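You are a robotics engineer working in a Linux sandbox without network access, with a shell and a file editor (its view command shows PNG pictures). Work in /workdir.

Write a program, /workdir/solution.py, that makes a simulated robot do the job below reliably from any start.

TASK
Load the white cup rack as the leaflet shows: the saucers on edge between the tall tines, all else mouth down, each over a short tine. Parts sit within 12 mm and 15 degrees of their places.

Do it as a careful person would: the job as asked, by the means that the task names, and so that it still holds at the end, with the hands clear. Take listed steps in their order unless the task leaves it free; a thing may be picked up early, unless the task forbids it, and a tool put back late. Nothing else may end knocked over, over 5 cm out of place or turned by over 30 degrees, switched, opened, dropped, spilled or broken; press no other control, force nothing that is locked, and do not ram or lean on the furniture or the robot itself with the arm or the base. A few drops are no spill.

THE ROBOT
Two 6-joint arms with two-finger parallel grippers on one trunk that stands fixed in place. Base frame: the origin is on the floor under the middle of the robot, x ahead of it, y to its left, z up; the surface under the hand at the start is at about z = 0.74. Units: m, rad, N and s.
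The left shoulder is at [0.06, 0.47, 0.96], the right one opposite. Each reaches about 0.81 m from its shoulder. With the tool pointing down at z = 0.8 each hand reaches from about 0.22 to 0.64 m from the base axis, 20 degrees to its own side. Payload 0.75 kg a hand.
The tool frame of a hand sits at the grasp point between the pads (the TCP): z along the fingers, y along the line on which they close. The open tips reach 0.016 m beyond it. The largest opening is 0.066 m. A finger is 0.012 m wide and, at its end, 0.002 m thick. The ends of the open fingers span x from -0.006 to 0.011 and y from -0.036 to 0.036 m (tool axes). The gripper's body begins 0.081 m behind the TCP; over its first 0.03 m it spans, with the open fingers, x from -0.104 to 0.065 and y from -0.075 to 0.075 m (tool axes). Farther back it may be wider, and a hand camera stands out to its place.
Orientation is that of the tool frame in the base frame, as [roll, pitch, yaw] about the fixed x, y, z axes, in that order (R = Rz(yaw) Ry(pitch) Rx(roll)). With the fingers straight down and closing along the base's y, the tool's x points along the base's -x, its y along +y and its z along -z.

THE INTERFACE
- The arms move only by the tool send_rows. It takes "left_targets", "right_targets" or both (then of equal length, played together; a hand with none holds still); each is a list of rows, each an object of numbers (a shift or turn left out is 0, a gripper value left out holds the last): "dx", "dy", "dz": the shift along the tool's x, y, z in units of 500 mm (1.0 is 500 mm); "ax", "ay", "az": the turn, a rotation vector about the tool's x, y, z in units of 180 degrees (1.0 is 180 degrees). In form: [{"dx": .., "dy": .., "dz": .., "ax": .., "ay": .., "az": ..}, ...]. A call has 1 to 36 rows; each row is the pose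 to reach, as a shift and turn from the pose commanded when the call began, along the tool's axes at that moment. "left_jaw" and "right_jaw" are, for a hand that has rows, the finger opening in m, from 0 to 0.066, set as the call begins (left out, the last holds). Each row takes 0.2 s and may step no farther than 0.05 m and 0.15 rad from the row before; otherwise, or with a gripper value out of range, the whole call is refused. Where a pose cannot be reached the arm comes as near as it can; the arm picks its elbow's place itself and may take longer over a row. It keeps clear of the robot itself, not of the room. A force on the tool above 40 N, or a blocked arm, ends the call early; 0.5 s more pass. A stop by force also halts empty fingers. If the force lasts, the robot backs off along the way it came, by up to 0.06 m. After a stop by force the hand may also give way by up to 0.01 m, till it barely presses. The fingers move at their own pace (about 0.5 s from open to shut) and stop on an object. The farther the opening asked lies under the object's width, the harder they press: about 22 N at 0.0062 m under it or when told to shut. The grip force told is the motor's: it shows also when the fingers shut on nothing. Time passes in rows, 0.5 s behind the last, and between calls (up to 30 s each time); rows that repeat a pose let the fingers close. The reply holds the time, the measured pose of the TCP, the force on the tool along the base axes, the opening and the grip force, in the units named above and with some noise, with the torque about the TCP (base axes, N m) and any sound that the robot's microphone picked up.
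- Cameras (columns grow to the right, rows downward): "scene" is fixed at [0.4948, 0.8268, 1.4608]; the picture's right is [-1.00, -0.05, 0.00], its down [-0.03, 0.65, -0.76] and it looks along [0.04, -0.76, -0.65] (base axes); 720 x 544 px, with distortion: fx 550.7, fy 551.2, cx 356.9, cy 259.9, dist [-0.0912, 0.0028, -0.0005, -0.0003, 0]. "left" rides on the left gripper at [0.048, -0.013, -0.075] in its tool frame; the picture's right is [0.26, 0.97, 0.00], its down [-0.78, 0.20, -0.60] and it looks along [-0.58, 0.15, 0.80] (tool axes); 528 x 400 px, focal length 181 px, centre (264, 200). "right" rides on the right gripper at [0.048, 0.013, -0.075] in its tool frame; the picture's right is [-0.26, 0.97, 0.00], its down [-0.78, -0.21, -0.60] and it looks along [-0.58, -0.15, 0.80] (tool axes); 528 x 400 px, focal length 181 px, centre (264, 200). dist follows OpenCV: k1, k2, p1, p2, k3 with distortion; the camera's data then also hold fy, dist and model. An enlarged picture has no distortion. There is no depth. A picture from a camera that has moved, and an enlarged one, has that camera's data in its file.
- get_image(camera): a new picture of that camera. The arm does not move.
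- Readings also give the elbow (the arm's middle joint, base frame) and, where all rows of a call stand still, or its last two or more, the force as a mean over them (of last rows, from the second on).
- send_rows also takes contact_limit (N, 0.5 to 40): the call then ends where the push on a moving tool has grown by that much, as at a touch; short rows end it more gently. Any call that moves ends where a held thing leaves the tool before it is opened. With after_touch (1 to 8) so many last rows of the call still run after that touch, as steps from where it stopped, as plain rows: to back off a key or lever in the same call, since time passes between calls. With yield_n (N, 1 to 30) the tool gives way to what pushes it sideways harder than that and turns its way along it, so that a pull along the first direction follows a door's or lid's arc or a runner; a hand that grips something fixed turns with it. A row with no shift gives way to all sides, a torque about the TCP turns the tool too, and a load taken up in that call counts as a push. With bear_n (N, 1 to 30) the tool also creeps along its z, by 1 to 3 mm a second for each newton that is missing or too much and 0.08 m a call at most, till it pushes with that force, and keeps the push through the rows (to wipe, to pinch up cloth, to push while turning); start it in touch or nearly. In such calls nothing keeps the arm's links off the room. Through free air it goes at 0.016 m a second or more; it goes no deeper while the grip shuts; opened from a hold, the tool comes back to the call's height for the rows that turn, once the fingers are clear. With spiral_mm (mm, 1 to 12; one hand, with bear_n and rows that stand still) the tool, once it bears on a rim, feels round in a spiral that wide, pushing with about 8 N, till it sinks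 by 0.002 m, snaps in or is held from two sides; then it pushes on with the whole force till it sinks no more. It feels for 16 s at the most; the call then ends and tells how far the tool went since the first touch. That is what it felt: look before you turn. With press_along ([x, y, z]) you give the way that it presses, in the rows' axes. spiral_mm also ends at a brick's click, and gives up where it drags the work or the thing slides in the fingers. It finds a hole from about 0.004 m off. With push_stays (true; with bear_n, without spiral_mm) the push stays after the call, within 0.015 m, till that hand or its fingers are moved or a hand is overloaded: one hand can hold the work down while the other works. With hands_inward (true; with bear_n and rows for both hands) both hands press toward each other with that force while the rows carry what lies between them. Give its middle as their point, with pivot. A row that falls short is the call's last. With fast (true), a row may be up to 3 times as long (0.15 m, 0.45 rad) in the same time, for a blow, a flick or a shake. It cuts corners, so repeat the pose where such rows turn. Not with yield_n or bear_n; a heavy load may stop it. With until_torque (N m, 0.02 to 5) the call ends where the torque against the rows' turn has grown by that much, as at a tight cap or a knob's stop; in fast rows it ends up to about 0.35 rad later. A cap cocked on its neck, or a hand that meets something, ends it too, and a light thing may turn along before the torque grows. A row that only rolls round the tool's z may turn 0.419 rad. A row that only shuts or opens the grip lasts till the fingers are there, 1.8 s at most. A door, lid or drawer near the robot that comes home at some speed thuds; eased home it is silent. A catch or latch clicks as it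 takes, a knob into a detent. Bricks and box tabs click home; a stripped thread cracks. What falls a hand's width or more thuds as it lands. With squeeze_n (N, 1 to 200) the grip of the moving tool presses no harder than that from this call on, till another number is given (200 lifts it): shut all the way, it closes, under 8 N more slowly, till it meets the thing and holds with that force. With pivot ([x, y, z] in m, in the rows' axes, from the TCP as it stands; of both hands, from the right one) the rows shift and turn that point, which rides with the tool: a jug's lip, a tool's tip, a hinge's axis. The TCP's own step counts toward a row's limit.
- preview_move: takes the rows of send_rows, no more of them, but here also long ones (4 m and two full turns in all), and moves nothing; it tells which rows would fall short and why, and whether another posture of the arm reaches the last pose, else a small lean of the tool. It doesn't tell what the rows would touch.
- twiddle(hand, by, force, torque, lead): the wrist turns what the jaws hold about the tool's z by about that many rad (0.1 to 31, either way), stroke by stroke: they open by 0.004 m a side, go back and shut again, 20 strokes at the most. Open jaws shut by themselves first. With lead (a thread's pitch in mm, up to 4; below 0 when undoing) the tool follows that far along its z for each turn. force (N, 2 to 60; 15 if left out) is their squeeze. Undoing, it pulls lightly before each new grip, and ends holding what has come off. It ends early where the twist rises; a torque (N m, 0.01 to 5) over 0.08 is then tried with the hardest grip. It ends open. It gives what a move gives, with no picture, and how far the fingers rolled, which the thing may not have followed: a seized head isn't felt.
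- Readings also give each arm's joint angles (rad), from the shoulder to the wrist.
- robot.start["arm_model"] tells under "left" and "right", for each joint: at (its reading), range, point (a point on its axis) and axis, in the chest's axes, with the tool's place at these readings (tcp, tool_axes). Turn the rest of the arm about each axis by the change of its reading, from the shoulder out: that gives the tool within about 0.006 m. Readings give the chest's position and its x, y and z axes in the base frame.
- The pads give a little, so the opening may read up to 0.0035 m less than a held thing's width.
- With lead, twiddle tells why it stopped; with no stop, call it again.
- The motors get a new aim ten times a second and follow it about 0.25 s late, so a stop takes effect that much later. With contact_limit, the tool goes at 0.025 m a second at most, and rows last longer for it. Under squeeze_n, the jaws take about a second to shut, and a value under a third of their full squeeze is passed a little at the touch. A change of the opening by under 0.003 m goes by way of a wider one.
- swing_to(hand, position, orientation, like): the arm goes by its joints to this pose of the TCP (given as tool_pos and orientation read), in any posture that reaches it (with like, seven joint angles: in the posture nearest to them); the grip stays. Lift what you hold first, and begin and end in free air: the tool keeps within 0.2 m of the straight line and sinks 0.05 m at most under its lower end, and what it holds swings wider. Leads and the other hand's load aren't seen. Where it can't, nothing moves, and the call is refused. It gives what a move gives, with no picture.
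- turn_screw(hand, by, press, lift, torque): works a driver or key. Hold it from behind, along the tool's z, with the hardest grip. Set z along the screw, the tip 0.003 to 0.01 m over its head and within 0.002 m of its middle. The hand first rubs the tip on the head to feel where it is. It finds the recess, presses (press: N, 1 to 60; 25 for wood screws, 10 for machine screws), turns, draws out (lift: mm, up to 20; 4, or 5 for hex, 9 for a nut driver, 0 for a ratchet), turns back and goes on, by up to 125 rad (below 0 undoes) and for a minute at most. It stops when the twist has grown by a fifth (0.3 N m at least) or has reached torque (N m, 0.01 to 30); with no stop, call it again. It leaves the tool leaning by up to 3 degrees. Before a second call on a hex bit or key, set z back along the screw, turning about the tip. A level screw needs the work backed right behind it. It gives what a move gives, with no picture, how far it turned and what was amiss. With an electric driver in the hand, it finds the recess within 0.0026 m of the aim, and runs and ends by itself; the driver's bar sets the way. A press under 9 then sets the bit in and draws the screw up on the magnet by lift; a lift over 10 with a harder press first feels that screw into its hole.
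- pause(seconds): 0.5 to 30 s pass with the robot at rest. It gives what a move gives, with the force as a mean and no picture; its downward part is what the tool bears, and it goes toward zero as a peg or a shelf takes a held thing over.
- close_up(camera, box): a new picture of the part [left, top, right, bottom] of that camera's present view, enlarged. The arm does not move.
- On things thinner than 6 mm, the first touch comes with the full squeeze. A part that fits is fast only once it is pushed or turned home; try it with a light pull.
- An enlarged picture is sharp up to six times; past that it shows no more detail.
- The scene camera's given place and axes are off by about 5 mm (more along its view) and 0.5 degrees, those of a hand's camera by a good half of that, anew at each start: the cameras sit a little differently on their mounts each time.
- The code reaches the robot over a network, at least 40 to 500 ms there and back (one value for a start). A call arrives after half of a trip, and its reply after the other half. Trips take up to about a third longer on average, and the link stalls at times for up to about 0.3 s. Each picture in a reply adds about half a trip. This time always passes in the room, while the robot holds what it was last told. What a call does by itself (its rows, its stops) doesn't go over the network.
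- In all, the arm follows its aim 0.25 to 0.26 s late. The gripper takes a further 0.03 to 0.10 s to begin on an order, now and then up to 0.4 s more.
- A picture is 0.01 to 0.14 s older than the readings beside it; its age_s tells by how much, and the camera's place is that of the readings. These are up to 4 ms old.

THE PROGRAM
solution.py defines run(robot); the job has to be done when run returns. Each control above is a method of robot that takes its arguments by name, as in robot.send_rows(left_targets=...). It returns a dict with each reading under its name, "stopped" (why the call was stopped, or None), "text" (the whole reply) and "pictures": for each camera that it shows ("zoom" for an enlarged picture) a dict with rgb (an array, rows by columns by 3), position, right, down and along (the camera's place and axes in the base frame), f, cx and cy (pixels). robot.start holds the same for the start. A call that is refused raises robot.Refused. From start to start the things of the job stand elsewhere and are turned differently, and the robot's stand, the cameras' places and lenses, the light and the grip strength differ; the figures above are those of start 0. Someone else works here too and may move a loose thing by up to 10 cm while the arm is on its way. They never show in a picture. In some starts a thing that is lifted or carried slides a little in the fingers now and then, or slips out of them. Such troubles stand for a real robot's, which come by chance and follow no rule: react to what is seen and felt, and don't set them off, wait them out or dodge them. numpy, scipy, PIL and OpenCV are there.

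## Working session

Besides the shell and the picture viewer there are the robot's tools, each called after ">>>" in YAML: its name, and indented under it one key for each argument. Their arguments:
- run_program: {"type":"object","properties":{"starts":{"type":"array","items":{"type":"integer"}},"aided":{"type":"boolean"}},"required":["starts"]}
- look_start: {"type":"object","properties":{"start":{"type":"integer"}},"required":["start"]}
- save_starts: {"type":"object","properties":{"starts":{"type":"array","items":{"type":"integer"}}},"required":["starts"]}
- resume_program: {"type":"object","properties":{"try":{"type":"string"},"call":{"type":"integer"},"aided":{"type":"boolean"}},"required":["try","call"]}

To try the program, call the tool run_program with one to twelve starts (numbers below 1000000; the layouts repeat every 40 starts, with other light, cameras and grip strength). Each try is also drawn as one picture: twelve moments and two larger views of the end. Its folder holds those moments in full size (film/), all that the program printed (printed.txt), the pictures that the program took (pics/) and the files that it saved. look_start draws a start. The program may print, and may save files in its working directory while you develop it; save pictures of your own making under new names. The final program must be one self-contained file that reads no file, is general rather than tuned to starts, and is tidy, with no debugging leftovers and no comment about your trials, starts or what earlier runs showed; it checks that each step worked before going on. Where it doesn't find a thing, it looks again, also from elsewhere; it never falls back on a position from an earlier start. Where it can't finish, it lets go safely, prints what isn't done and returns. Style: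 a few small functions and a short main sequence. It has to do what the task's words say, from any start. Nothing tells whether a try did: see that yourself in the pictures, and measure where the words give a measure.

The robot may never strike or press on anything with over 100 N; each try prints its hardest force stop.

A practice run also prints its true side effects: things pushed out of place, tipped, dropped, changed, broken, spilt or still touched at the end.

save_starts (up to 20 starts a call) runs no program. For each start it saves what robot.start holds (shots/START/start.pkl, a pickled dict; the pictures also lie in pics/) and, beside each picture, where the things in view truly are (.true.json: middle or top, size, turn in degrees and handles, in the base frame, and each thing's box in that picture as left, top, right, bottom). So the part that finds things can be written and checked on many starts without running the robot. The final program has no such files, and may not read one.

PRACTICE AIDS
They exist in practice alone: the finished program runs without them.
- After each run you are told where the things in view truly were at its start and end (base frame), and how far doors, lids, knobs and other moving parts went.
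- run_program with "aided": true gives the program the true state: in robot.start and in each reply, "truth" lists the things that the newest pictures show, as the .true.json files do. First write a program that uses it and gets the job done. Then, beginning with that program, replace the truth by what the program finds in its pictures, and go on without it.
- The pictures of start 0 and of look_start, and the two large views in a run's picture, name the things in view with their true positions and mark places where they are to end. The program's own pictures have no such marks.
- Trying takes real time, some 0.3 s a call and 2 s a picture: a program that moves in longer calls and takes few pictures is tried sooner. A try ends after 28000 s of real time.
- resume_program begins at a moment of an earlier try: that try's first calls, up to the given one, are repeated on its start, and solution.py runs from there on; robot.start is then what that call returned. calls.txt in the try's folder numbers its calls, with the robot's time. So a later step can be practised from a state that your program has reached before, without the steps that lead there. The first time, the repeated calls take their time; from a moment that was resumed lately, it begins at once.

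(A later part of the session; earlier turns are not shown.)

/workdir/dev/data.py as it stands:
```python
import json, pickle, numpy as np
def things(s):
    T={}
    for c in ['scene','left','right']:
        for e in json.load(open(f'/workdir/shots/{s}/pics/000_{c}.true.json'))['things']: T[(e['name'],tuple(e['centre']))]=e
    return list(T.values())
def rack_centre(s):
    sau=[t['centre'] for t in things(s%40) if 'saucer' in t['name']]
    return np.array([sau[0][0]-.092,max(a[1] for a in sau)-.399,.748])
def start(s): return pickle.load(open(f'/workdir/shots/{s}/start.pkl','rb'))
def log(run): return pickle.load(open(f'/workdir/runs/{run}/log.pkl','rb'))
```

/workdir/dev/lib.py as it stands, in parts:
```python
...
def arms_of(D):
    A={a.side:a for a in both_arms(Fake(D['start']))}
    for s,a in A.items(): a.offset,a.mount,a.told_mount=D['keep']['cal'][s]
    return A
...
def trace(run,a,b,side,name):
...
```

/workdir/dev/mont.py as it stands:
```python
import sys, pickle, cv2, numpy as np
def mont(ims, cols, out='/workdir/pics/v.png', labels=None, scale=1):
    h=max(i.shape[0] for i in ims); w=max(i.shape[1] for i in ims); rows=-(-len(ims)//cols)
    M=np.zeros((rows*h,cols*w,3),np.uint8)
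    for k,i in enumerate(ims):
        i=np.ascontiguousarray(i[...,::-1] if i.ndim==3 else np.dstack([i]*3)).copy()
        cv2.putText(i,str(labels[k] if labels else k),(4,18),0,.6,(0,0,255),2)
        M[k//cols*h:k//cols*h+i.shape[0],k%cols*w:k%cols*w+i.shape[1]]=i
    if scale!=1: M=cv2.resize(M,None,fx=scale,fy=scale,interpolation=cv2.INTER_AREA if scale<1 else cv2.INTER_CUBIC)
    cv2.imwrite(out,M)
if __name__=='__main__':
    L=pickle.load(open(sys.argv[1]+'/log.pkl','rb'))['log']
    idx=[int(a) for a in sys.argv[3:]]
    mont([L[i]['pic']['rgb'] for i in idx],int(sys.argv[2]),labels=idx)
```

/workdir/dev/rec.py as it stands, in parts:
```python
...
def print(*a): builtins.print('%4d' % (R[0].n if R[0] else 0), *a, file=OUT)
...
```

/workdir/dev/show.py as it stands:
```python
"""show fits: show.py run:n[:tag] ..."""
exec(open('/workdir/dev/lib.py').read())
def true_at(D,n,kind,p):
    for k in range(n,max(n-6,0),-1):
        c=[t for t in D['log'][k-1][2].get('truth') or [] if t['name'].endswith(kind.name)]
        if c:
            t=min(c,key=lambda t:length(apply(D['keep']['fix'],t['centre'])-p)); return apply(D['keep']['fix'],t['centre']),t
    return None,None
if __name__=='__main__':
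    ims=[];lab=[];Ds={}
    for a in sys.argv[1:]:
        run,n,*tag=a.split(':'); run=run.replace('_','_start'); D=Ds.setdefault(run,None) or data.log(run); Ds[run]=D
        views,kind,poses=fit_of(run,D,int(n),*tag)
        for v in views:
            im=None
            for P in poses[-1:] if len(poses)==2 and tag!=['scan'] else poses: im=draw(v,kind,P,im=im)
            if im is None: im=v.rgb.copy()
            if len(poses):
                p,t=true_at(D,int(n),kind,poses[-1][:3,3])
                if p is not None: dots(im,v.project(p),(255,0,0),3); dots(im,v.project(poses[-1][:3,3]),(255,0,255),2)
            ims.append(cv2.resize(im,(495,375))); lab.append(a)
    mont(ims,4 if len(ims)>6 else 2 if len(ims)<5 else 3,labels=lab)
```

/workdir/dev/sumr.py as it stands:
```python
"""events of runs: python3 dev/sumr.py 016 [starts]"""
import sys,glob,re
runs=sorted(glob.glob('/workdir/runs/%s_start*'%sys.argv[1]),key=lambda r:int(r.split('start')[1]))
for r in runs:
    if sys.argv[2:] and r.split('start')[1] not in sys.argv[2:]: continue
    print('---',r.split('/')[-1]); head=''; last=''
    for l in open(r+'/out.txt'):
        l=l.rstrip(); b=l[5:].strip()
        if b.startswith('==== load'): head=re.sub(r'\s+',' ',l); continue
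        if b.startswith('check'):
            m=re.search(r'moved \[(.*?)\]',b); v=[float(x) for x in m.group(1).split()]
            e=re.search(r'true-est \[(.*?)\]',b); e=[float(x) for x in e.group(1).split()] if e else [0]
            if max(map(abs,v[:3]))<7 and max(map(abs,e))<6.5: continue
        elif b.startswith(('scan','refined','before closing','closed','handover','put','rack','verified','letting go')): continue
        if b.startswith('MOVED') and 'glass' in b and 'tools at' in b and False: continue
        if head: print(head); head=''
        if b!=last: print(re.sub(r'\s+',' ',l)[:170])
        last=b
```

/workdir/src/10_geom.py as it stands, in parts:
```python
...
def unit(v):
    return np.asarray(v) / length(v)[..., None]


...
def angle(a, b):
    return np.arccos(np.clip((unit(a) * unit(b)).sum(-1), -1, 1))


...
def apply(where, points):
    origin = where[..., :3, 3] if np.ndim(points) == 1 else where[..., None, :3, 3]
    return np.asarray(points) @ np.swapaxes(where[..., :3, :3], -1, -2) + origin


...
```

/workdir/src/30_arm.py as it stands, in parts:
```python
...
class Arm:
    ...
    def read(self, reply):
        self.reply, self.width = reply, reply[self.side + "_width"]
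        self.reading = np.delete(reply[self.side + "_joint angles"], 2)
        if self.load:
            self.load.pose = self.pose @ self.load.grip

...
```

>>> run_program:
  starts: [46,62,63,65,68,69,70,76,77,79]
  aided: true

```text
start 46: the program ran to its end; ended at 2249 s after 932 calls; force stops 0; side effects: none; picture: runs/025_start46/film.png
truly, at the start (base frame, m): espresso saucer middle [0.57, 0.349, 0.808], turned -90.0 degrees; espresso saucer middle [0.57, 0.303, 0.808], turned -90.0 degrees; espresso saucer middle [0.57, 0.257, 0.808], turned -90.0 degrees; espresso saucer middle [0.57, 0.211, 0.808], turned -90.0 degrees; espresso cup middle [0.445, 0.345, 0.775], turned 51.0 degrees; espresso cup middle [0.434, 0.222, 0.775], turned -96.0 degrees; espresso cup middle [0.363, 0.33, 0.775], turned -90.0 degrees; espresso cup middle [0.363, 0.235, 0.775], turned -90.0 degrees; shot glass middle [0.583, -0.393, 0.778], turned -5.0 degrees; shot glass middle [0.531, -0.551, 0.76], turned 1.0 degrees; shot glass middle [0.371, -0.528, 0.77], turned -20.0 degrees; shot glass middle [0.735, -0.403, 0.77], turned -123.0 degrees; egg cup middle [0.458, -0.317, 0.77], turned -132.0 degrees; egg cup middle [0.438, -0.422, 0.77], turned -90.0 degrees; egg cup middle [0.356, -0.33, 0.77], turned -90.0 degrees; egg cup middle [0.356, -0.422, 0.77], turned -90.0 degrees
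truly, at the end (base frame, m): espresso saucer middle [0.555, 0.008, 0.817], turned -2.0 degrees; espresso saucer middle [0.554, 0.054, 0.817], turned -5.0 degrees; espresso saucer middle [0.554, -0.036, 0.817], turned 1.0 degrees; espresso saucer middle [0.554, 0.099, 0.818], turned 0.0 degrees; espresso cup middle [0.381, 0.092, 0.783], turned 44.0 degrees; espresso cup middle [0.381, 0.003, 0.783], turned -81.0 degrees; espresso cup middle [0.445, 0.092, 0.783], turned -159.0 degrees; espresso cup middle [0.446, 0.003, 0.783], turned 34.0 degrees; shot glass middle [0.512, -0.115, 0.786], turned 47.0 degrees; shot glass middle [0.579, -0.114, 0.786], turned -104.0 degrees; shot glass middle [0.58, -0.193, 0.786], turned 38.0 degrees; shot glass middle [0.512, -0.192, 0.786], turned -169.0 degrees; egg cup middle [0.381, -0.115, 0.778], turned 160.0 degrees; egg cup middle [0.448, -0.192, 0.778], turned -82.0 degrees; egg cup middle [0.381, -0.193, 0.778], turned 85.0 degrees; egg cup middle [0.447, -0.115, 0.778], turned 101.0 degrees

start 62: the program ran to its end; ended at 2430 s after 946 calls; force stops 0; side effects: none; picture: runs/025_start62/film.png
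truly, at the start (base frame, m): espresso saucer middle [0.62, 0.349, 0.808], turned -90.0 degrees; espresso saucer middle [0.62, 0.303, 0.808], turned -90.0 degrees; espresso saucer middle [0.62, 0.257, 0.808], turned -90.0 degrees; espresso saucer middle [0.62, 0.211, 0.808], turned -90.0 degrees; espresso cup middle [0.505, 0.33, 0.775], turned -90.0 degrees; espresso cup middle [0.505, 0.235, 0.775], turned -90.0 degrees; espresso cup middle [0.413, 0.33, 0.775], turned -90.0 degrees; espresso cup middle [0.395, 0.233, 0.775], turned -164.0 degrees; shot glass middle [0.692, -0.321, 0.778], turned -131.0 degrees; shot glass middle [0.684, -0.407, 0.778], turned -117.0 degrees; shot glass middle [0.573, -0.381, 0.778], turned 34.0 degrees; shot glass middle [0.573, -0.462, 0.778], turned 123.0 degrees; egg cup middle [0.488, -0.33, 0.77], turned -90.0 degrees; egg cup middle [0.484, -0.438, 0.77], turned -171.0 degrees; egg cup middle [0.406, -0.33, 0.77], turned -90.0 degrees; egg cup middle [0.406, -0.422, 0.77], turned -90.0 degrees
truly, at the end (base frame, m): espresso saucer middle [0.604, 0.099, 0.817], turned 0.0 degrees; espresso saucer middle [0.604, 0.054, 0.817], turned 0.0 degrees; espresso saucer middle [0.604, -0.037, 0.817], turned 0.0 degrees; espresso saucer middle [0.604, 0.009, 0.817], turned 0.0 degrees; espresso cup middle [0.429, 0.01, 0.783], turned 132.0 degrees; espresso cup middle [0.497, 0.094, 0.783], turned 95.0 degrees; espresso cup middle [0.429, 0.092, 0.783], turned 98.0 degrees; espresso cup middle [0.496, 0.004, 0.783], turned -114.0 degrees; shot glass middle [0.564, -0.191, 0.786], turned 82.0 degrees; shot glass middle [0.565, -0.113, 0.786], turned 142.0 degrees; shot glass middle [0.629, -0.114, 0.786], turned 31.0 degrees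; shot glass middle [0.629, -0.192, 0.786], turned 77.0 degrees; egg cup middle [0.496, -0.114, 0.778], turned -44.0 degrees; egg cup middle [0.431, -0.191, 0.778], turned 167.0 degrees; egg cup middle [0.497, -0.192, 0.778], turned 2.0 degrees; egg cup middle [0.431, -0.115, 0.778], turned 157.0 degrees

start 63: the program ran to its end; ended at 2331 s after 952 calls; force stops 0; side effects: none; picture: runs/025_start63/film.png
truly, at the start (base frame, m): espresso saucer middle [0.62, 0.349, 0.808], turned -90.0 degrees; espresso saucer middle [0.62, 0.303, 0.808], turned -90.0 degrees; espresso saucer middle [0.62, 0.257, 0.808], turned -90.0 degrees; espresso saucer middle [0.62, 0.211, 0.808], turned -90.0 degrees; espresso cup middle [0.505, 0.33, 0.775], turned -90.0 degrees; espresso cup middle [0.504, 0.254, 0.775], turned -176.0 degrees; espresso cup middle [0.413, 0.33, 0.775], turned -90.0 degrees; espresso cup middle [0.413, 0.235, 0.775], turned -90.0 degrees; shot glass middle [0.768, -0.346, 0.77], turned 156.0 degrees; shot glass middle [0.493, -0.561, 0.76], turned 168.0 degrees; shot glass middle [0.616, -0.285, 0.778], turned -106.0 degrees; shot glass middle [0.758, -0.496, 0.77], turned 169.0 degrees; egg cup middle [0.488, -0.33, 0.77], turned -90.0 degrees; egg cup middle [0.5, -0.418, 0.77], turned 129.0 degrees; egg cup middle [0.405, -0.311, 0.77], turned -91.0 degrees; egg cup middle [0.406, -0.422, 0.77], turned -90.0 degrees
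truly, at the end (base frame, m): espresso saucer middle [0.604, 0.099, 0.817], turned -3.0 degrees; espresso saucer middle [0.604, 0.009, 0.817], turned -179.0 degrees; espresso saucer middle [0.604, 0.054, 0.817], turned -1.0 degrees; espresso saucer middle [0.604, -0.036, 0.817], turned 1.0 degrees; espresso cup middle [0.428, 0.093, 0.783], turned 134.0 degrees; espresso cup middle [0.431, 0.004, 0.783], turned -160.0 degrees; espresso cup middle [0.495, 0.093, 0.783], turned 11.0 degrees; espresso cup middle [0.496, 0.003, 0.783], turned -176.0 degrees; shot glass middle [0.562, -0.19, 0.786], turned -8.0 degrees; shot glass middle [0.628, -0.115, 0.786], turned 175.0 degrees; shot glass middle [0.629, -0.192, 0.786], turned 163.0 degrees; shot glass middle [0.563, -0.115, 0.786], turned -102.0 degrees; egg cup middle [0.495, -0.113, 0.778], turned -35.0 degrees; egg cup middle [0.431, -0.116, 0.778], turned -87.0 degrees; egg cup middle [0.429, -0.192, 0.778], turned 136.0 degrees; egg cup middle [0.498, -0.194, 0.778], turned 135.0 degrees

start 65: the program ran to its end; ended at 1889 s after 811 calls; force stops 0; side effects: none; picture: runs/025_start65/film.png
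truly, at the start (base frame, m): espresso saucer middle [0.57, 0.449, 0.808], turned -90.0 degrees; espresso saucer middle [0.57, 0.403, 0.808], turned -90.0 degrees; espresso saucer middle [0.57, 0.357, 0.808], turned -90.0 degrees; espresso saucer middle [0.57, 0.311, 0.808], turned -90.0 degrees; espresso cup middle [0.447, 0.422, 0.775], turned -31.0 degrees; espresso cup middle [0.455, 0.335, 0.775], turned -90.0 degrees; espresso cup middle [0.363, 0.43, 0.775], turned -90.0 degrees; espresso cup middle [0.344, 0.346, 0.775], turned 131.0 degrees; shot glass middle [0.643, -0.226, 0.778], turned -24.0 degrees; shot glass middle [0.699, -0.378, 0.77], turned -116.0 degrees; shot glass middle [0.6, -0.412, 0.77], turned 53.0 degrees; shot glass middle [0.503, -0.454, 0.759], turned -175.0 degrees; egg cup middle [0.438, -0.23, 0.77], turned -90.0 degrees; egg cup middle [0.438, -0.322, 0.77], turned -90.0 degrees; egg cup middle [0.356, -0.23, 0.77], turned -90.0 degrees; egg cup middle [0.339, -0.299, 0.77], turned -10.0 degrees
truly, at the end (base frame, m): espresso saucer middle [0.554, 0.154, 0.817], turned -9.0 degrees; espresso saucer middle [0.554, 0.109, 0.817], turned -5.0 degrees; espresso saucer middle [0.554, 0.064, 0.817], turned -2.0 degrees; espresso saucer middle [0.554, 0.199, 0.818], turned -6.0 degrees; espresso cup middle [0.446, 0.192, 0.783], turned 1.0 degrees; espresso cup middle [0.447, 0.103, 0.783], turned 157.0 degrees; espresso cup middle [0.38, 0.103, 0.783], turned -162.0 degrees; espresso cup middle [0.38, 0.191, 0.783], turned -142.0 degrees; shot glass middle [0.512, -0.092, 0.786], turned 5.0 degrees; shot glass middle [0.514, -0.014, 0.786], turned 32.0 degrees; shot glass middle [0.58, -0.092, 0.786], turned -170.0 degrees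; shot glass middle [0.577, -0.013, 0.786], turned 101.0 degrees; egg cup middle [0.445, -0.088, 0.778], turned -31.0 degrees; egg cup middle [0.445, -0.015, 0.778], turned -22.0 degrees; egg cup middle [0.38, -0.014, 0.778], turned 27.0 degrees; egg cup middle [0.38, -0.091, 0.778], turned -108.0 degrees

start 68: the program ran to its end; ended at 2417 s after 948 calls; force stops 0; side effects: none; picture: runs/025_start68/film.png
truly, at the start (base frame, m): espresso saucer middle [0.62, 0.349, 0.808], turned -90.0 degrees; espresso saucer middle [0.62, 0.303, 0.808], turned -90.0 degrees; espresso saucer middle [0.62, 0.257, 0.808], turned -90.0 degrees; espresso saucer middle [0.62, 0.211, 0.808], turned -90.0 degrees; espresso cup middle [0.511, 0.335, 0.775], turned 178.0 degrees; espresso cup middle [0.505, 0.235, 0.775], turned -90.0 degrees; espresso cup middle [0.411, 0.318, 0.775], turned -177.0 degrees; espresso cup middle [0.429, 0.217, 0.775], turned 78.0 degrees; shot glass middle [0.687, -0.474, 0.778], turned -117.0 degrees; shot glass middle [0.53, -0.555, 0.77], turned 122.0 degrees; shot glass middle [0.75, -0.354, 0.77], turned 131.0 degrees; shot glass middle [0.398, -0.555, 0.76], turned -173.0 degrees; egg cup middle [0.488, -0.33, 0.77], turned -90.0 degrees; egg cup middle [0.476, -0.409, 0.77], turned -104.0 degrees; egg cup middle [0.406, -0.33, 0.77], turned -90.0 degrees; egg cup middle [0.406, -0.422, 0.77], turned -90.0 degrees
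truly, at the end (base frame, m): espresso saucer middle [0.604, 0.098, 0.817], turned -2.0 degrees; espresso saucer middle [0.604, 0.005, 0.817], turned 3.0 degrees; espresso saucer middle [0.604, -0.036, 0.817], turned -180.0 degrees; espresso saucer middle [0.604, 0.054, 0.817], turned 0.0 degrees; espresso cup middle [0.497, 0.004, 0.783], turned -72.0 degrees; espresso cup middle [0.431, 0.092, 0.783], turned 152.0 degrees; espresso cup middle [0.495, 0.09, 0.783], turned -173.0 degrees; espresso cup middle [0.431, 0.002, 0.783], turned -15.0 degrees; shot glass middle [0.563, -0.115, 0.786], turned 145.0 degrees; shot glass middle [0.631, -0.191, 0.786], turned 89.0 degrees; shot glass middle [0.564, -0.192, 0.786], turned 100.0 degrees; shot glass middle [0.628, -0.115, 0.786], turned 84.0 degrees; egg cup middle [0.43, -0.117, 0.778], turned 124.0 degrees; egg cup middle [0.43, -0.192, 0.778], turned -48.0 degrees; egg cup middle [0.499, -0.192, 0.778], turned -93.0 degrees; egg cup middle [0.496, -0.115, 0.778], turned 145.0 degrees

start 69: the program ran to its end; ended at 2172 s after 848 calls; force stops 0; side effects: none; picture: runs/025_start69/film.png
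truly, at the start (base frame, m): espresso saucer middle [0.52, 0.349, 0.808], turned -90.0 degrees; espresso saucer middle [0.52, 0.303, 0.808], turned -90.0 degrees; espresso saucer middle [0.52, 0.257, 0.808], turned -90.0 degrees; espresso saucer middle [0.52, 0.211, 0.808], turned -90.0 degrees; espresso cup middle [0.402, 0.344, 0.775], turned -61.0 degrees; espresso cup middle [0.405, 0.235, 0.775], turned -90.0 degrees; espresso cup middle [0.313, 0.33, 0.775], turned -90.0 degrees; espresso cup middle [0.313, 0.235, 0.775], turned -90.0 degrees; shot glass middle [0.582, -0.352, 0.778], turned 100.0 degrees; shot glass middle [0.508, -0.485, 0.778], turned -164.0 degrees; shot glass middle [0.489, -0.376, 0.778], turned -178.0 degrees; shot glass middle [0.661, -0.345, 0.77], turned 110.0 degrees; egg cup middle [0.396, -0.316, 0.77], turned 53.0 degrees; egg cup middle [0.388, -0.422, 0.77], turned -90.0 degrees; egg cup middle [0.288, -0.319, 0.77], turned 34.0 degrees; egg cup middle [0.306, -0.422, 0.77], turned -90.0 degrees
truly, at the end (base frame, m): espresso saucer middle [0.504, -0.036, 0.817], turned 0.0 degrees; espresso saucer middle [0.504, 0.009, 0.817], turned 0.0 degrees; espresso saucer middle [0.504, 0.054, 0.817], turned -4.0 degrees; espresso saucer middle [0.504, 0.098, 0.818], turned -175.0 degrees; espresso cup middle [0.332, 0.002, 0.783], turned 145.0 degrees; espresso cup middle [0.396, 0.004, 0.783], turned 167.0 degrees; espresso cup middle [0.33, 0.093, 0.783], turned 149.0 degrees; espresso cup middle [0.396, 0.092, 0.783], turned 179.0 degrees; shot glass middle [0.531, -0.114, 0.786], turned -23.0 degrees; shot glass middle [0.463, -0.114, 0.786], turned -155.0 degrees; shot glass middle [0.528, -0.191, 0.786], turned -121.0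 degrees; shot glass middle [0.465, -0.193, 0.786], turned -71.0 degrees; egg cup middle [0.396, -0.191, 0.778], turned -60.0 degrees; egg cup middle [0.396, -0.114, 0.778], turned -39.0 degrees; egg cup middle [0.33, -0.19, 0.778], turned 21.0 degrees; egg cup middle [0.332, -0.113, 0.778], turned 119.0 degrees

start 70: the program ran to its end; ended at 2357 s after 880 calls; force stops 0; side effects: none; picture: runs/025_start70/film.png
truly, at the start (base frame, m): espresso saucer middle [0.57, 0.399, 0.808], turned -90.0 degrees; espresso saucer middle [0.57, 0.353, 0.808], turned -90.0 degrees; espresso saucer middle [0.57, 0.307, 0.808], turned -90.0 degrees; espresso saucer middle [0.57, 0.261, 0.808], turned -90.0 degrees; espresso cup middle [0.455, 0.38, 0.775], turned -90.0 degrees; espresso cup middle [0.455, 0.285, 0.775], turned -90.0 degrees; espresso cup middle [0.363, 0.38, 0.775], turned -90.0 degrees; espresso cup middle [0.363, 0.285, 0.775], turned -90.0 degrees; shot glass middle [0.633, -0.286, 0.778], turned -170.0 degrees; shot glass middle [0.51, -0.239, 0.778], turned 20.0 degrees; shot glass middle [0.376, -0.478, 0.77], turned 162.0 degrees; shot glass middle [0.477, -0.424, 0.778], turned -41.0 degrees; egg cup middle [0.438, -0.28, 0.77], turned -90.0 degrees; egg cup middle [0.449, -0.351, 0.77], turned 167.0 degrees; egg cup middle [0.353, -0.297, 0.77], turned -87.0 degrees; egg cup middle [0.376, -0.373, 0.77], turned -155.0 degrees
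truly, at the end (base frame, m): espresso saucer middle [0.554, 0.059, 0.817], turned -7.0 degrees; espresso saucer middle [0.554, 0.104, 0.817], turned -8.0 degrees; espresso saucer middle [0.554, 0.014, 0.817], turned -3.0 degrees; espresso saucer middle [0.554, 0.149, 0.817], turned -4.0 degrees; espresso cup middle [0.38, 0.141, 0.783], turned 101.0 degrees; espresso cup middle [0.445, 0.054, 0.783], turned 165.0 degrees; espresso cup middle [0.381, 0.056, 0.783], turned -160.0 degrees; espresso cup middle [0.446, 0.14, 0.783], turned 104.0 degrees; shot glass middle [0.511, -0.066, 0.786], turned 60.0 degrees; shot glass middle [0.513, -0.142, 0.786], turned 43.0 degrees; shot glass middle [0.578, -0.063, 0.786], turned 177.0 degrees; shot glass middle [0.578, -0.14, 0.786], turned 63.0 degrees; egg cup middle [0.446, -0.064, 0.778], turned 11.0 degrees; egg cup middle [0.446, -0.143, 0.778], turned -98.0 degrees; egg cup middle [0.382, -0.064, 0.778], turned 24.0 degrees; egg cup middle [0.381, -0.142, 0.778], turned -155.0 degrees

start 76: the program ran to its end; ended at 2061 s after 866 calls; force stops 0; side effects: none; picture: runs/025_start76/film.png
truly, at the start (base frame, m): espresso saucer middle [0.52, 0.349, 0.808], turned -90.0 degrees; espresso saucer middle [0.52, 0.303, 0.808], turned -90.0 degrees; espresso saucer middle [0.52, 0.257, 0.808], turned -90.0 degrees; espresso saucer middle [0.52, 0.211, 0.808], turned -90.0 degrees; espresso cup middle [0.405, 0.33, 0.775], turned -90.0 degrees; espresso cup middle [0.405, 0.235, 0.775], turned -90.0 degrees; espresso cup middle [0.304, 0.342, 0.775], turned 17.0 degrees; espresso cup middle [0.327, 0.225, 0.775], turned 19.0 degrees; shot glass middle [0.674, -0.327, 0.76],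 turned -121.0 degrees; shot glass middle [0.38, -0.512, 0.77], turned 61.0 degrees; shot glass middle [0.711, -0.419, 0.77], turned 43.0 degrees; shot glass middle [0.474, -0.326, 0.778], turned 76.0 degrees; egg cup middle [0.388, -0.33, 0.77], turned -90.0 degrees; egg cup middle [0.388, -0.422, 0.77], turned -90.0 degrees; egg cup middle [0.307, -0.342, 0.77], turned -20.0 degrees; egg cup middle [0.306, -0.422, 0.77], turned -90.0 degrees
truly, at the end (base frame, m): espresso saucer middle [0.504, -0.036, 0.817], turned 0.0 degrees; espresso saucer middle [0.504, 0.098, 0.817], turned -1.0 degrees; espresso saucer middle [0.504, 0.054, 0.817], turned 1.0 degrees; espresso saucer middle [0.504, 0.009, 0.817], turned -2.0 degrees; espresso cup middle [0.398, 0.005, 0.783], turned 31.0 degrees; espresso cup middle [0.331, 0.005, 0.783], turned 139.0 degrees; espresso cup middle [0.398, 0.092, 0.783], turned 102.0 degrees; espresso cup middle [0.331, 0.092, 0.783], turned 60.0 degrees; shot glass middle [0.53, -0.116, 0.786], turned 146.0 degrees; shot glass middle [0.465, -0.115, 0.786], turned 142.0 degrees; shot glass middle [0.464, -0.193, 0.786], turned 4.0 degrees; shot glass middle [0.53, -0.192, 0.786], turned 162.0 degrees; egg cup middle [0.397, -0.194, 0.778], turned 42.0 degrees; egg cup middle [0.396, -0.117, 0.778], turned -53.0 degrees; egg cup middle [0.331, -0.116, 0.778], turned 62.0 degrees; egg cup middle [0.329, -0.194, 0.778], turned 97.0 degrees

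start 77: the program ran to its end; ended at 2133 s after 849 calls; force stops 0; side effects: none; picture: runs/025_start77/film.png
truly, at the start (base frame, m): espresso saucer middle [0.57, 0.449, 0.808], turned -90.0 degrees; espresso saucer middle [0.57, 0.403, 0.808], turned -90.0 degrees; espresso saucer middle [0.57, 0.357, 0.808], turned -90.0 degrees; espresso saucer middle [0.57, 0.311, 0.808], turned -90.0 degrees; espresso cup middle [0.455, 0.43, 0.775], turned -90.0 degrees; espresso cup middle [0.443, 0.351, 0.775], turned -132.0 degrees; espresso cup middle [0.34, 0.435, 0.775], turned -73.0 degrees; espresso cup middle [0.363, 0.335, 0.775], turned -90.0 degrees; shot glass middle [0.603, -0.331, 0.778], turned -127.0 degrees; shot glass middle [0.538, -0.236, 0.778], turned 143.0 degrees; shot glass middle [0.509, -0.448, 0.76], turned 8.0 degrees; shot glass middle [0.61, -0.452, 0.77], turned -146.0 degrees; egg cup middle [0.429, -0.248, 0.77], turned -60.0 degrees; egg cup middle [0.438, -0.322, 0.77], turned -90.0 degrees; egg cup middle [0.356, -0.23, 0.77], turned -90.0 degrees; egg cup middle [0.342, -0.303, 0.77], turned 89.0 degrees
truly, at the end (base frame, m): espresso saucer middle [0.554, 0.109, 0.817], turned -4.0 degrees; espresso saucer middle [0.554, 0.064, 0.817], turned -2.0 degrees; espresso cup middle [0.381, 0.192, 0.783], turned 49.0 degrees; espresso cup middle [0.381, 0.104, 0.783], turned 58.0 degrees; espresso cup middle [0.446, 0.103, 0.783], turned -163.0 degrees; shot glass middle [0.513, -0.092, 0.786], turned 127.0 degrees; shot glass middle [0.512, -0.013, 0.786], turned 111.0 degrees; shot glass middle [0.58, -0.013, 0.786], turned -6.0 degrees; shot glass middle [0.578, -0.091, 0.786], turned 11.0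 degrees; egg cup middle [0.446, -0.011, 0.778], turned -48.0 degrees; egg cup middle [0.445, -0.092, 0.778], turned -23.0 degrees; egg cup middle [0.378, -0.014, 0.778], turned 18.0 degrees; egg cup middle [0.382, -0.093, 0.778], turned -171.0 degrees

start 79: the program ran to its end; ended at 2520 s after 906 calls; force stops 1, the hardest at 40 N; side effects: none; picture: runs/025_start79/film.png
truly, at the start (base frame, m): espresso saucer middle [0.57, 0.399, 0.808], turned -90.0 degrees; espresso saucer middle [0.57, 0.353, 0.808], turned -90.0 degrees; espresso saucer middle [0.57, 0.307, 0.808], turned -90.0 degrees; espresso saucer middle [0.57, 0.261, 0.808], turned -90.0 degrees; espresso cup middle [0.455, 0.38, 0.775], turned -90.0 degrees; espresso cup middle [0.459, 0.304, 0.775], turned 99.0 degrees; espresso cup middle [0.38, 0.378, 0.775], turned 1.0 degrees; espresso cup middle [0.373, 0.293, 0.775], turned 50.0 degrees; shot glass middle [0.535, -0.501, 0.76], turned 180.0 degrees; shot glass middle [0.62, -0.291, 0.778], turned -7.0 degrees; shot glass middle [0.593, -0.358, 0.778], turned -98.0 degrees; shot glass middle [0.42, -0.503, 0.77], turned 57.0 degrees; egg cup middle [0.438, -0.28, 0.77], turned -90.0 degrees; egg cup middle [0.452, -0.369, 0.77], turned -177.0 degrees; egg cup middle [0.365, -0.29, 0.77], turned 57.0 degrees; egg cup middle [0.356, -0.372, 0.77], turned -90.0 degrees
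truly, at the end (base frame, m): espresso saucer middle [0.554, 0.058, 0.817], turned -4.0 degrees; espresso saucer middle [0.554, 0.103, 0.817], turned -1.0 degrees; espresso saucer middle [0.554, 0.148, 0.818], turned -6.0 degrees; espresso saucer middle [0.554, 0.01, 0.817], turned 5.0 degrees; espresso cup middle [0.448, 0.143, 0.783], turned -80.0 degrees; espresso cup middle [0.446, 0.051, 0.783], turned 19.0 degrees; espresso cup middle [0.381, 0.139, 0.783], turned -21.0 degrees; espresso cup middle [0.381, 0.057, 0.783], turned 24.0 degrees; shot glass middle [0.575, -0.067, 0.786], turned 86.0 degrees; shot glass middle [0.514, -0.144, 0.786], turned 159.0 degrees; shot glass middle [0.514, -0.066, 0.786], turned 39.0 degrees; shot glass middle [0.574, -0.142, 0.786], turned -17.0 degrees; egg cup middle [0.381, -0.061, 0.778], turned -6.0 degrees; egg cup middle [0.446, -0.065, 0.778], turned 77.0 degrees; egg cup middle [0.378, -0.14, 0.778], turned 19.0 degrees; egg cup middle [0.445, -0.143, 0.778], turned 77.0 degrees
```

```bash
cd /workdir && export OMP_NUM_THREADS=1 OPENBLAS_NUM_THREADS=1 && python3 dev/sumr.py 025 | grep -v "rack view . True\|rack view 2 False\|belief\|==== inspect\| end t" | cut -c1-190 | awk '/====/{h=$0;next} /^---/{h="";print;next} {if(h)print h; h=""; print}' | head -150
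```

```text
--- 025_start46
 80 explored [4, 4, 4, 4] t 230
 80 ==== load saucer [74.3 12.5 69. ] t 230
 116 made way
 243 ==== load espresso cup [-33. 53.5 35. ] t 578
 250 MOVED espresso cup [-46. 325. 27.] tilt 0 tools at [79, 745]
 251 the espresso cup has been moved
 289 approach missed [-0.5 -1.2 -5.8] [-1.5 -2.2 -6.8 -0.7 0.6 -0.1] force [-14.2, -19.7, -4.2] q2 0.84
 289 something is in the right hand's way
 430 ==== load espresso cup [-99. 141.5 35. ] t 1024
 441 MOVED espresso cup [-34. 399. 27.] tilt 0 tools at [10, 815]
 467 approach missed [ 1.7 -0.8 1.4] [-0.6 1.7 4.7 -0.1 -0.2 -0.3] force [-5.8, -16.3, 1.2] q2 0.62
 801 ==== load egg cup [-99. -65. 30.] t 1920
 844 made way
--- 025_start62
 78 explored [4, 4, 4, 4] t 233
 178 ==== load saucer [ 74.3 102.5 69. ] t 472
 196 made way
--- 025_start63
 83 explored [4, 4, 4, 4] t 254
 134 ==== load saucer [74.3 57.5 69. ] t 373
 165 approach missed [-1.6 0.2 -7.2] [-0.6 0.6 -9.4 -0.5 0.8 0.2] force [7.2, 9.9, 1.1] q2 0.31
 165 something is in the right hand's way
 194 ==== load saucer [ 74.3 102.5 69. ] t 501
 213 made way
 574 ==== load shot glass [ 33. -65. 38.] t 1388
 615 check right w 39.0 moved [-8.9 3.4 -3. 5.1 -2.3 -2.1] phi 88 h -6 off 3.8 fit 0.45 true-est [ 1.3 -1.7 0.4](tool) tilt true 44 est 44 yaw -152
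 658 ==== load shot glass [ 33. -142. 38.] t 1589
 702 made way
--- 025_start65
 89 explored [3, 4, 4, 4] t 269
 125 ==== load saucer [74.3 57.5 69. ] t 329
 143 made way
--- 025_start68
 79 explored [4, 4, 4, 4] t 228
 130 ==== load saucer [74.3 57.5 69. ] t 369
 164 approach missed [ 1.4 -2.7 -9.5] [-0.9 -1. -5.2 -0.4 0.8 0.2] force [2.6, 2.1, -3.3] q2 0.62
 404 ==== load espresso cup [-99. 141.5 35. ] t 991
 439 approach missed [-0.5 -3.1 -9.5] [-0.5 -3.1 -9.5 -0.9 0.4 -0.2] force [-9.9, -18.7, -2.3] q2 0.67
 439 something is in the right hand's way
 576 ==== load shot glass [ 33. -65. 38.] t 1404
 618 made way
--- 025_start69
 84 explored [4, 4, 4, 4] t 264
 203 ==== load saucer [ 74.3 147.5 69. ] t 509
 222 made way
 323 ==== load espresso cup [-99. 53.5 35. ] t 803
 329 MOVED espresso cup [-131. 320. 27.] tilt 0 tools at [101, 725]
 331 the espresso cup has been moved
 419 ==== load shot glass [ 99. -65. 38.] t 1039
 461 made way
--- 025_start70
 89 explored [4, 4, 4, 4] t 307
 192 ==== load saucer [ 74.3 147.5 69. ] t 519
 210 made way
 472 ==== load shot glass [ 99. -142. 38.] t 1266
 478 MOVED shot glass [ 50. -390. 30.] tilt 0 tools at [870, 190]
 479 MOVED shot glass [ 68. -379. 30.] tilt 0 tools at [865, 118]
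 480 the shot glass has been moved
 545 made way
 594 ==== load shot glass [ 33. -142. 38.] t 1591
 599 the shot glass is not where it was
 708 ==== load egg cup [ -33. -142. 30.] t 1902
 750 made way
--- 025_start76
 80 explored [4, 4, 4, 4] t 220
 164 ==== load saucer [ 74.3 102.5 69. ] t 400
 195 approach missed [-1.2 -0.9 -4.3] [ 1.1 -0.1 5.3 0.1 -0.1 0.3] force [-8.3, 12.4, -7.0] q2 0.72
 202 ==== load saucer [ 74.3 147.5 69. ] t 465
 217 check left w 4.4 moved [ 2.8 -3.8 10.9 6.5 33.7 8.4] r50 z3.8 slant 15 lean -16 fit 0.64 true-est [-0.7 -0.2 -0.1](tool) tilt true 86 est 86 yaw -13
 325 ==== load espresso cup [-99. 53.5 35. ] t 745
 340 check left w 52.9 moved [-1.3 -0.1 12.3 1.1 -1.3 5.2] phi 2 h 13 off 0.3 fit 0.53 true-est [-0.8 0.2 0.3](tool) tilt true 70 est 70 yaw -9
--- 025_start77
 88 explored [4, 4, 4, 4] t 278
 123 ==== load saucer [74.3 57.5 69. ] t 348
 141 made way
 582 ==== load shot glass [ 33. -142. 38.] t 1475
 621 check right w 38.0 moved [-6.3 0.3 -8.1 3.8 1. -2. ] phi 163 h -7 off 2.1 fit 0.63 true-est [ 0.1 -1.1 -1.2](tool) tilt true 176 est 175 yaw -155
 629 made way
 733 ==== load egg cup [-99. -65. 30.] t 1841
 762 check left w 41.1 moved [-0.8 2.2 11.3 -1.1 0.9 -0.9] phi 179 h -6 off 4.8 fit 0.59 true-est [ 1.5 0. -2.3](tool) tilt true 180 est 179 yaw 19
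--- 025_start79
 85 explored [4, 4, 4, 4] t 295
 85 ==== load saucer [74.3 12.5 69. ] t 295
 109 approach missed [-0.2 2.2 -8.7] [-0. 2.7 -7.1 0.7 0.3 0.1] force [-17.1, 25.5, -1.6] q2 0.70
 109 something is in the left hand's way
 114 the left arm did not finish a move: stopped in row 4 (left hand): the force on the tool passed its limit at 40 N (the readings are from after the stop); the commande
 462 ==== load shot glass [ 99. -65. 38.] t 1246
 472 MOVED shot glass [ 51. -501. 12.] tilt 84 tools at [977, 18]
 548 ==== load shot glass [ 33. -65. 38.] t 1481
 555 MOVED shot glass [ 71. -326. 30.] tilt 0 tools at [818, 101]
 556 the shot glass has been moved
 724 ==== load egg cup [ -33. -142. 30.] t 1999
 780 made way
```

```bash
cd /workdir && export OMP_NUM_THREADS=1 OPENBLAS_NUM_THREADS=1 && awk '$1>=85 && $1<=145' runs/025_start79/out.txt | cut -c1-200; cat > /tmp/a.py <<'EOF'
exec(open('/workdir/dev/lib.py').read())
trace('025_start79',101,118,'left','saucer')
D=data.log('025_start79'); A=arms_of(D)['left']
for n in range(101,118):
    o=D['log'][n-1][2]
    if 'left_width' in o: A.read(o); print(n,A.reading)
print([t for t in D['log'][-1][2]['truth'] if 'rack' in t['name']]); print([ (n,t['centre'],t['yaw']) for n,(a,b,o) in enumerate(D['log']) for t in o.get('truth') or [] if 'rack' in t['name']][::150])
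EOF
python3 /tmp/a.py | cut -c1-200
```

```text
  85 scan aucer [ 88. 308.  52.] 0.54 t90; aucer [ 88. 261.  52.] 0.49 t90; aucer [ 87. 354.  57.] 0.48 t88; aucer [ 87. 401.  55.] 0.48 t88;
  85 explored [4, 4, 4, 4] t 295
  85 ==== load saucer [74.3 12.5 69. ] t 295
  89 scan aucer [ 87. 401.  55.] 0.48 t88; aucer [ 87. 262.  58.] 0.58 t89; aucer [ 87. 308.  58.] 0.56 t89; aucer [ 87. 354.  59.] 0.40 t88;
  92   refined [-0.5  0.1  0.3  0.  -0.  -0.7] fit 0.51 true-est [ 3.4 -1.2  1.6] tilt true 89 est 89 yaw -90
  93   before closing left true-est [-3.8 -0.7 -0.2](tool) tilt true 89 est 89 yaw -90
  94   closed left w 4.3 r42 z2.0 slant 34 lean -10 tool tilt 27 true-est [-4.9 -2.9  0.1](tool) tilt true 89 est 89 yaw -106
  95  put
  99   check left w 4.2 moved [-3.9 -2.6  0.6  3.   4.4 -0. ] r41 z0.9 slant 29 lean -13 fit 0.70 true-est [-0.7 -2.  -0.4](tool) tilt true 88 est 88 yaw -4
 109     approach missed [-0.2  2.2 -8.7] [-0.   2.7 -7.1  0.7  0.3  0.1] force [-17.1, 25.5, -1.6] q2 0.70
 109 something is in the left hand's way
 113  put
 114 the left arm did not finish a move: stopped in row 4 (left hand): the force on the tool passed its limit at 40 N (the readings are from after the stop); the commanded pose is now the measured one
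 119  put
 123   check left w 4.2 moved [ 2.8  1.8  3.1 -2.2  1.8  0.5] r42 z1.2 slant 29 lean -10 fit 0.63 true-est [-0.  -3.3 -1.7](tool) tilt true 91 est 92 yaw -4
 144   letting go true-est [-1.1 -1.3  0.8] tilt true 92 est 90 yaw 1
101 get_ 0.0 tcp [-169.2  175.8  343.7] w66.1  thing [ 75.   6. 158.] in tool [-234.5 -178.9  189.6] tilt 88 yaw -4 
102 send 348.0 tcp [ 52.3  17.3 197.4] w4.2 [19.4, -29.7, -1.6] thing [ 71.  16. 152.] in tool [ 21.4 -12.1  42.5] tilt 90 yaw -4 
103 send 349.4 tcp [ 54.4  17.6 204.8] w4.2 [-4.1, 5.4, -8.3] thing [ 73.  16. 160.] in tool [ 21.5 -12.2  41.8] tilt 90 yaw -5 
104 send 351.2 tcp [ 55.2  16.2 167.4] w4.2 [-1.5, 3.4, 3.4] thing [ 75.  15. 123.] in tool [ 20.5 -11.8  42.6] tilt 90 yaw -4 
105 send 352.6 tcp [ 56.4  18.7 174.2] w4.2 [-17.9, 27.5, -2.3] thing [ 76.  18. 129.] in tool [ 21.5 -12.2  42.7] tilt 90 yaw -3 
106 send 354.0 tcp [ 54.4  17.9 167.8] w4.3 [6.8, -11.6, 3.2] thing [ 73.  17. 123.] in tool [ 21.5 -12.2  41.7] tilt 90 yaw -3 
107 send 355.4 tcp [ 53.3  17.  168.1] w4.3 [-5.4, 8.7, -2.2] thing [ 73.  17. 123.] in tool [ 21.1 -11.5  43. ] tilt 91 yaw -3 
108 send 356.8 tcp [ 54.1  11.5 151. ] w4.3 [-8.0, 10.4, 2.2] thing [ 73.  13. 106.] in tool [21.5 -9.8 42.7] tilt 92 yaw -1 
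109 send 358.2 tcp [ 54.3  12.  152.6] w4.3 [-17.1, 25.5, -1.6] thing [ 73.  12. 108.] in tool [ 21.4 -11.2  41.9] tilt 92 yaw -1 
110 send 360.0 tcp [ 54.4  12.1 153.2] w4.3 [-13.0, 22.7, -1.1] thing [ 73.  12. 108.] in tool [ 22.  -11.5  42.2] tilt 92 yaw -1 {'left_jaw': 0.0}
111 send 361.8 tcp [ 53.6  11.  153.6] w4.3 [-11.7, 19.6, -1.0] thing [ 73.  12. 108.] in tool [ 22.  -10.4  43.2] tilt 92 yaw 0 {'right_jaw': 0.066}
112 send 364.0 tcp [ 51.7   9.6 218.8] w4.3 [-15.8, 25.2, -4.7] thing [ 70.  10. 174.] in tool [ 21.7 -11.1  41.8] tilt 92 yaw -1 
113 send 370.2 tcp [ 51.4   9.1 219.9] w4.2 [-10.5, 17.1, -2.5] thing [ 70.   9. 175.] in tool [ 21.5 -11.5  42. ] tilt 91 yaw -2 {'right_jaw': 0.066}
114 send 372.8 tcp [ 49.2  10.5 222.5] w4.2 [-18.9, 28.9, -6.1] thing [ 67.   9. 178.] in tool [ 21.8 -11.9  41.1] tilt 90 yaw -5 
115 send 374.6 tcp [ 49.3  10.4 222. ] w4.2 [-16.5, 25.1, -4.0] thing [ 68.   9. 177.] in tool [ 21.6 -12.   42. ] tilt 90 yaw -5 {'left_jaw': 0.0}
116 send 376.4 tcp [ 49.1  10.2 222. ] w4.2 [-13.4, 21.7, -3.7] thing [ 68.   9. 177.] in tool [ 21.5 -11.7  42.2] tilt 90 yaw -5 {'right_jaw': 0.066}
117 swin 377.6 tcp [ 48.5  10.3 214.8] w4.2 [0.0, -0.3, 3.9] thing [ 66.   9. 170.] in tool [ 21.7 -12.1  41.2] tilt 90 yaw -4 
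118 send 379.5 tcp [ 48.5  10.3 214.2] w4.2 [-3.7, 4.9, 2.5] thing [ 66.   9. 168.] in tool [ 22.6 -12.5  42.1] tilt 90 yaw -4 {'right_jaw': 0.066}
102 [ 0.965  0.942  0.675 -0.808  1.246  1.033]
103 [ 0.963  0.939  0.661 -0.812  1.25   1.023]
104 [ 0.963  0.969  0.728 -0.841  1.187  1.1  ]
105 [ 0.963  0.976  0.696 -0.845  1.22   1.094]
106 [ 0.965  0.977  0.712 -0.843  1.21   1.1  ]
107 [ 0.967  0.976  0.712 -0.841  1.211  1.093]
108 [ 0.969  1.014  0.693 -0.841  1.192  1.093]
109 [ 0.97   1.014  0.691 -0.848  1.197  1.107]
110 [ 0.97   1.014  0.689 -0.848  1.199  1.107]
111 [ 0.972  1.014  0.688 -0.848  1.199  1.107]
112 [ 0.976  1.007  0.482 -0.792  1.344  0.93 ]
113 [ 0.977  1.009  0.475 -0.792  1.347  0.929]
114 [ 0.977  0.962  0.557 -0.794  1.312  0.972]
115 [ 0.977  0.965  0.553 -0.794  1.314  0.972]
116 [ 0.977  0.965  0.552 -0.792  1.314  0.972]
117 [ 0.977  0.976  0.55  -0.787  1.318  0.967]
[]
[(13, [0.478, 0.0, 0.793], -90.0), (904, [0.478, 0.0, 0.793], -90.0)]
```

```bash
cd /workdir && export OMP_NUM_THREADS=1 OPENBLAS_NUM_THREADS=1 && awk '$1>=594 && $1<=622' runs/025_start70/out.txt | cut -c1-200; grep scan runs/025_start70/out.txt | grep glass | cut -c1-220; cat > /tmp/a.py <<'EOF'
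exec(open('/workdir/dev/lib.py').read())
for r in sorted(glob.glob('/workdir/runs/025_*')):
    run=r.split('/')[-1]; D=data.log(run); rack=D['keep']['rack']; spot=apply(rack,[.09,.33,.03]); end=min(n for n in D['keep']['snap'] if n>65)
    print(run,[(f[2],len(f[4]))+tuple((1000*(v[1][:2,3]-spot[:2])).round().astype(int).tolist() for v in f[3] if f[2]==0) for f in D['keep']['fits'] if f[1]=='scan' and f[0]<=end])
EOF
python3 /tmp/a.py | cut -c1-250; python3 dev/show.py 025_70:599:scan
```

```text
 594   verified glass [-0.1 -1.  -0.2 -0.1 -0.6 -2.2] fit 0.58 true-est [-1.9  0.   0.2] tilt true 180 est 179 yaw 60
 594 ==== load shot glass [  33. -142.   38.] t 1591
 599 scan
 599 the shot glass is not where it was
 614 scan glass [  30. -241.   30.] 0.51 t0;
 618 scan glass [  31. -240.   32.] 0.62 t0;
 621   refined [-1.3  0.8  0.  -0.   0.  -1.5] fit 0.67 true-est [ 0.7  0.5 -1.7] tilt true 0 est 0 yaw 20
 622   before closing right true-est [-0.8  0.1  1.7](tool) tilt true 0 est 0 yaw 20
  80 scan glass [  -3. -426.   31.] 0.53 t0; glass [  30. -241.   30.] 0.48 t0; glass [-105. -480.   23.] 0.61 t0; glass [ 154. -288.   30.] 0.56 t1;
 424 scan glass [  30. -241.   30.] 0.48 t0; glass [ 154. -288.   30.] 0.56 t1; glass [-104. -479.   24.] 0.61 t0; glass [  -4. -425.   32.] 0.62 t0;
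 477 scan glass [  30. -241.   30.] 0.48 t0; glass [ 154. -288.   30.] 0.56 t1; glass [  -3. -425.   32.] 0.59 t0;
 496 scan glass [   3. -426.   32.] 0.59 t0; glass [  68. -381.   32.] 0.56 t0; glass [ 153. -288.   31.] 0.56 t1;
 500 scan glass [   3. -426.   32.] 0.59 t0; glass [ 153. -288.   31.] 0.56 t1; glass [  68. -381.   31.] 0.61 t1;
 553 scan glass [   3. -426.   32.] 0.59 t0; glass [ 153. -287.   31.] 0.65 t0;
 614 scan glass [  30. -241.   30.] 0.51 t0;
 618 scan glass [  31. -240.   32.] 0.62 t0;
025_start46 [(0, 4, [-78, 31], [12, -4]), (1, 4), (2, 4)]
025_start62 [(0, 4, [-80, 33], [-117, -115]), (1, 4), (2, 4)]
025_start63 [(0, 4, [-79, 32], [-65, -153]), (1, 4), (2, 4), (3, 4)]
025_start65 [(0, 2, [-86, 0], [2, 165]), (1, 4), (2, 4), (0, 2, [-80, -33], [-64, 152]), (0, 3, [-58, 62], [-117, -118])]
025_start68 [(0, 4, [-77, 31], [-115, -118]), (1, 4), (2, 4)]
025_start69 [(0, 4, [-80, 33], [9, -8]), (1, 4), (2, 4), (3, 4)]
025_start70 [(0, 2, [-85, 0], [1, 165]), (1, 4), (2, 4), (0, 2, [-86, 0], [-64, 152]), (0, 4, [-85, 2], [1, 13])]
025_start76 [(0, 4, [-80, 33], [7, -7]), (1, 4), (2, 4)]
025_start77 [(0, 1, [-86, 0], [2, 167]), (1, 4), (2, 4), (0, 1, [-84, -3], [-63, 154]), (0, 4, [-77, 36], [-3, -8])]
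025_start79 [(0, 1, [-85, 1], [-3, 165]), (1, 4), (2, 4), (0, 4, [-79, 34], [6, -8])]
```

View /workdir/pics/v.png

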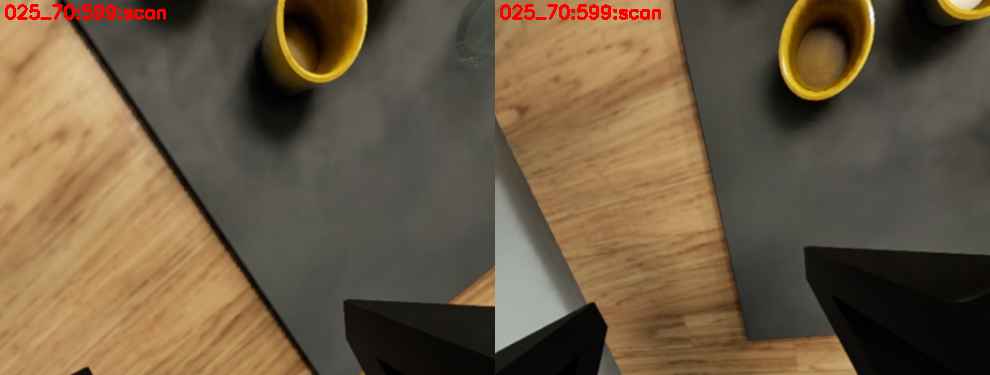

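```bash
cd /workdir && export OMP_NUM_THREADS=1 OPENBLAS_NUM_THREADS=1 && cat > /tmp/a.py <<'EOF'
exec(open('/workdir/dev/lib.py').read())
import re
R=[]
for r in sorted(glob.glob('/workdir/runs/02[145]_*')):
    run=r.split('/')[-1]; D=data.log(run); F=D['keep']['fits']; L={int(l[:4]):l for l in open(r+'/out.txt') if 'refined' in l}
    for i,f in enumerate(F):
        if f[1]=='pick' and f[2]==0 and F[i-1][1]=='scan':
            p=f[4][-1][:3,3]; ways=[unit(v[1][:3,3]-p) for v in f[3][:2]]; l=L[f[0]]
            e=[float(x) for x in re.search(r'true-est \[(.*?)\]',l).group(1).split()]
            R.append([ways[0][1],ways[1][1],angle(*ways),float(re.search(r'fit (\S+)',l).group(1)),*np.abs(e)])
R=np.array(R)
for name,m in (('from +y',R[:,1]>.25),('in plane',np.abs(R[:,1])<=.25),('from -y',R[:,1]<-.25)):
    print(name,m.sum(),'base',R[m,2].mean().round(2),'fit',np.percentile(R[m,3],[0,10,50]).round(2),'err mean',R[m,4:].mean(0).round(1),'max',R[m,4:].max(0))
EOF
python3 /tmp/a.py | cut -c1-250
```

```text
from +y 32 base 0.52 fit [0.45 0.46 0.51] err mean [0.8 0.7 0.9] max [4.3 2.3 3.2]
in plane 61 base 0.51 fit [0.43 0.46 0.52] err mean [0.9 0.8 1. ] max [2.9 3.  4.7]
from -y 15 base 0.55 fit [0.43 0.45 0.5 ] err mean [0.9 0.7 1.1] max [3.4 1.4 3.6]
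```

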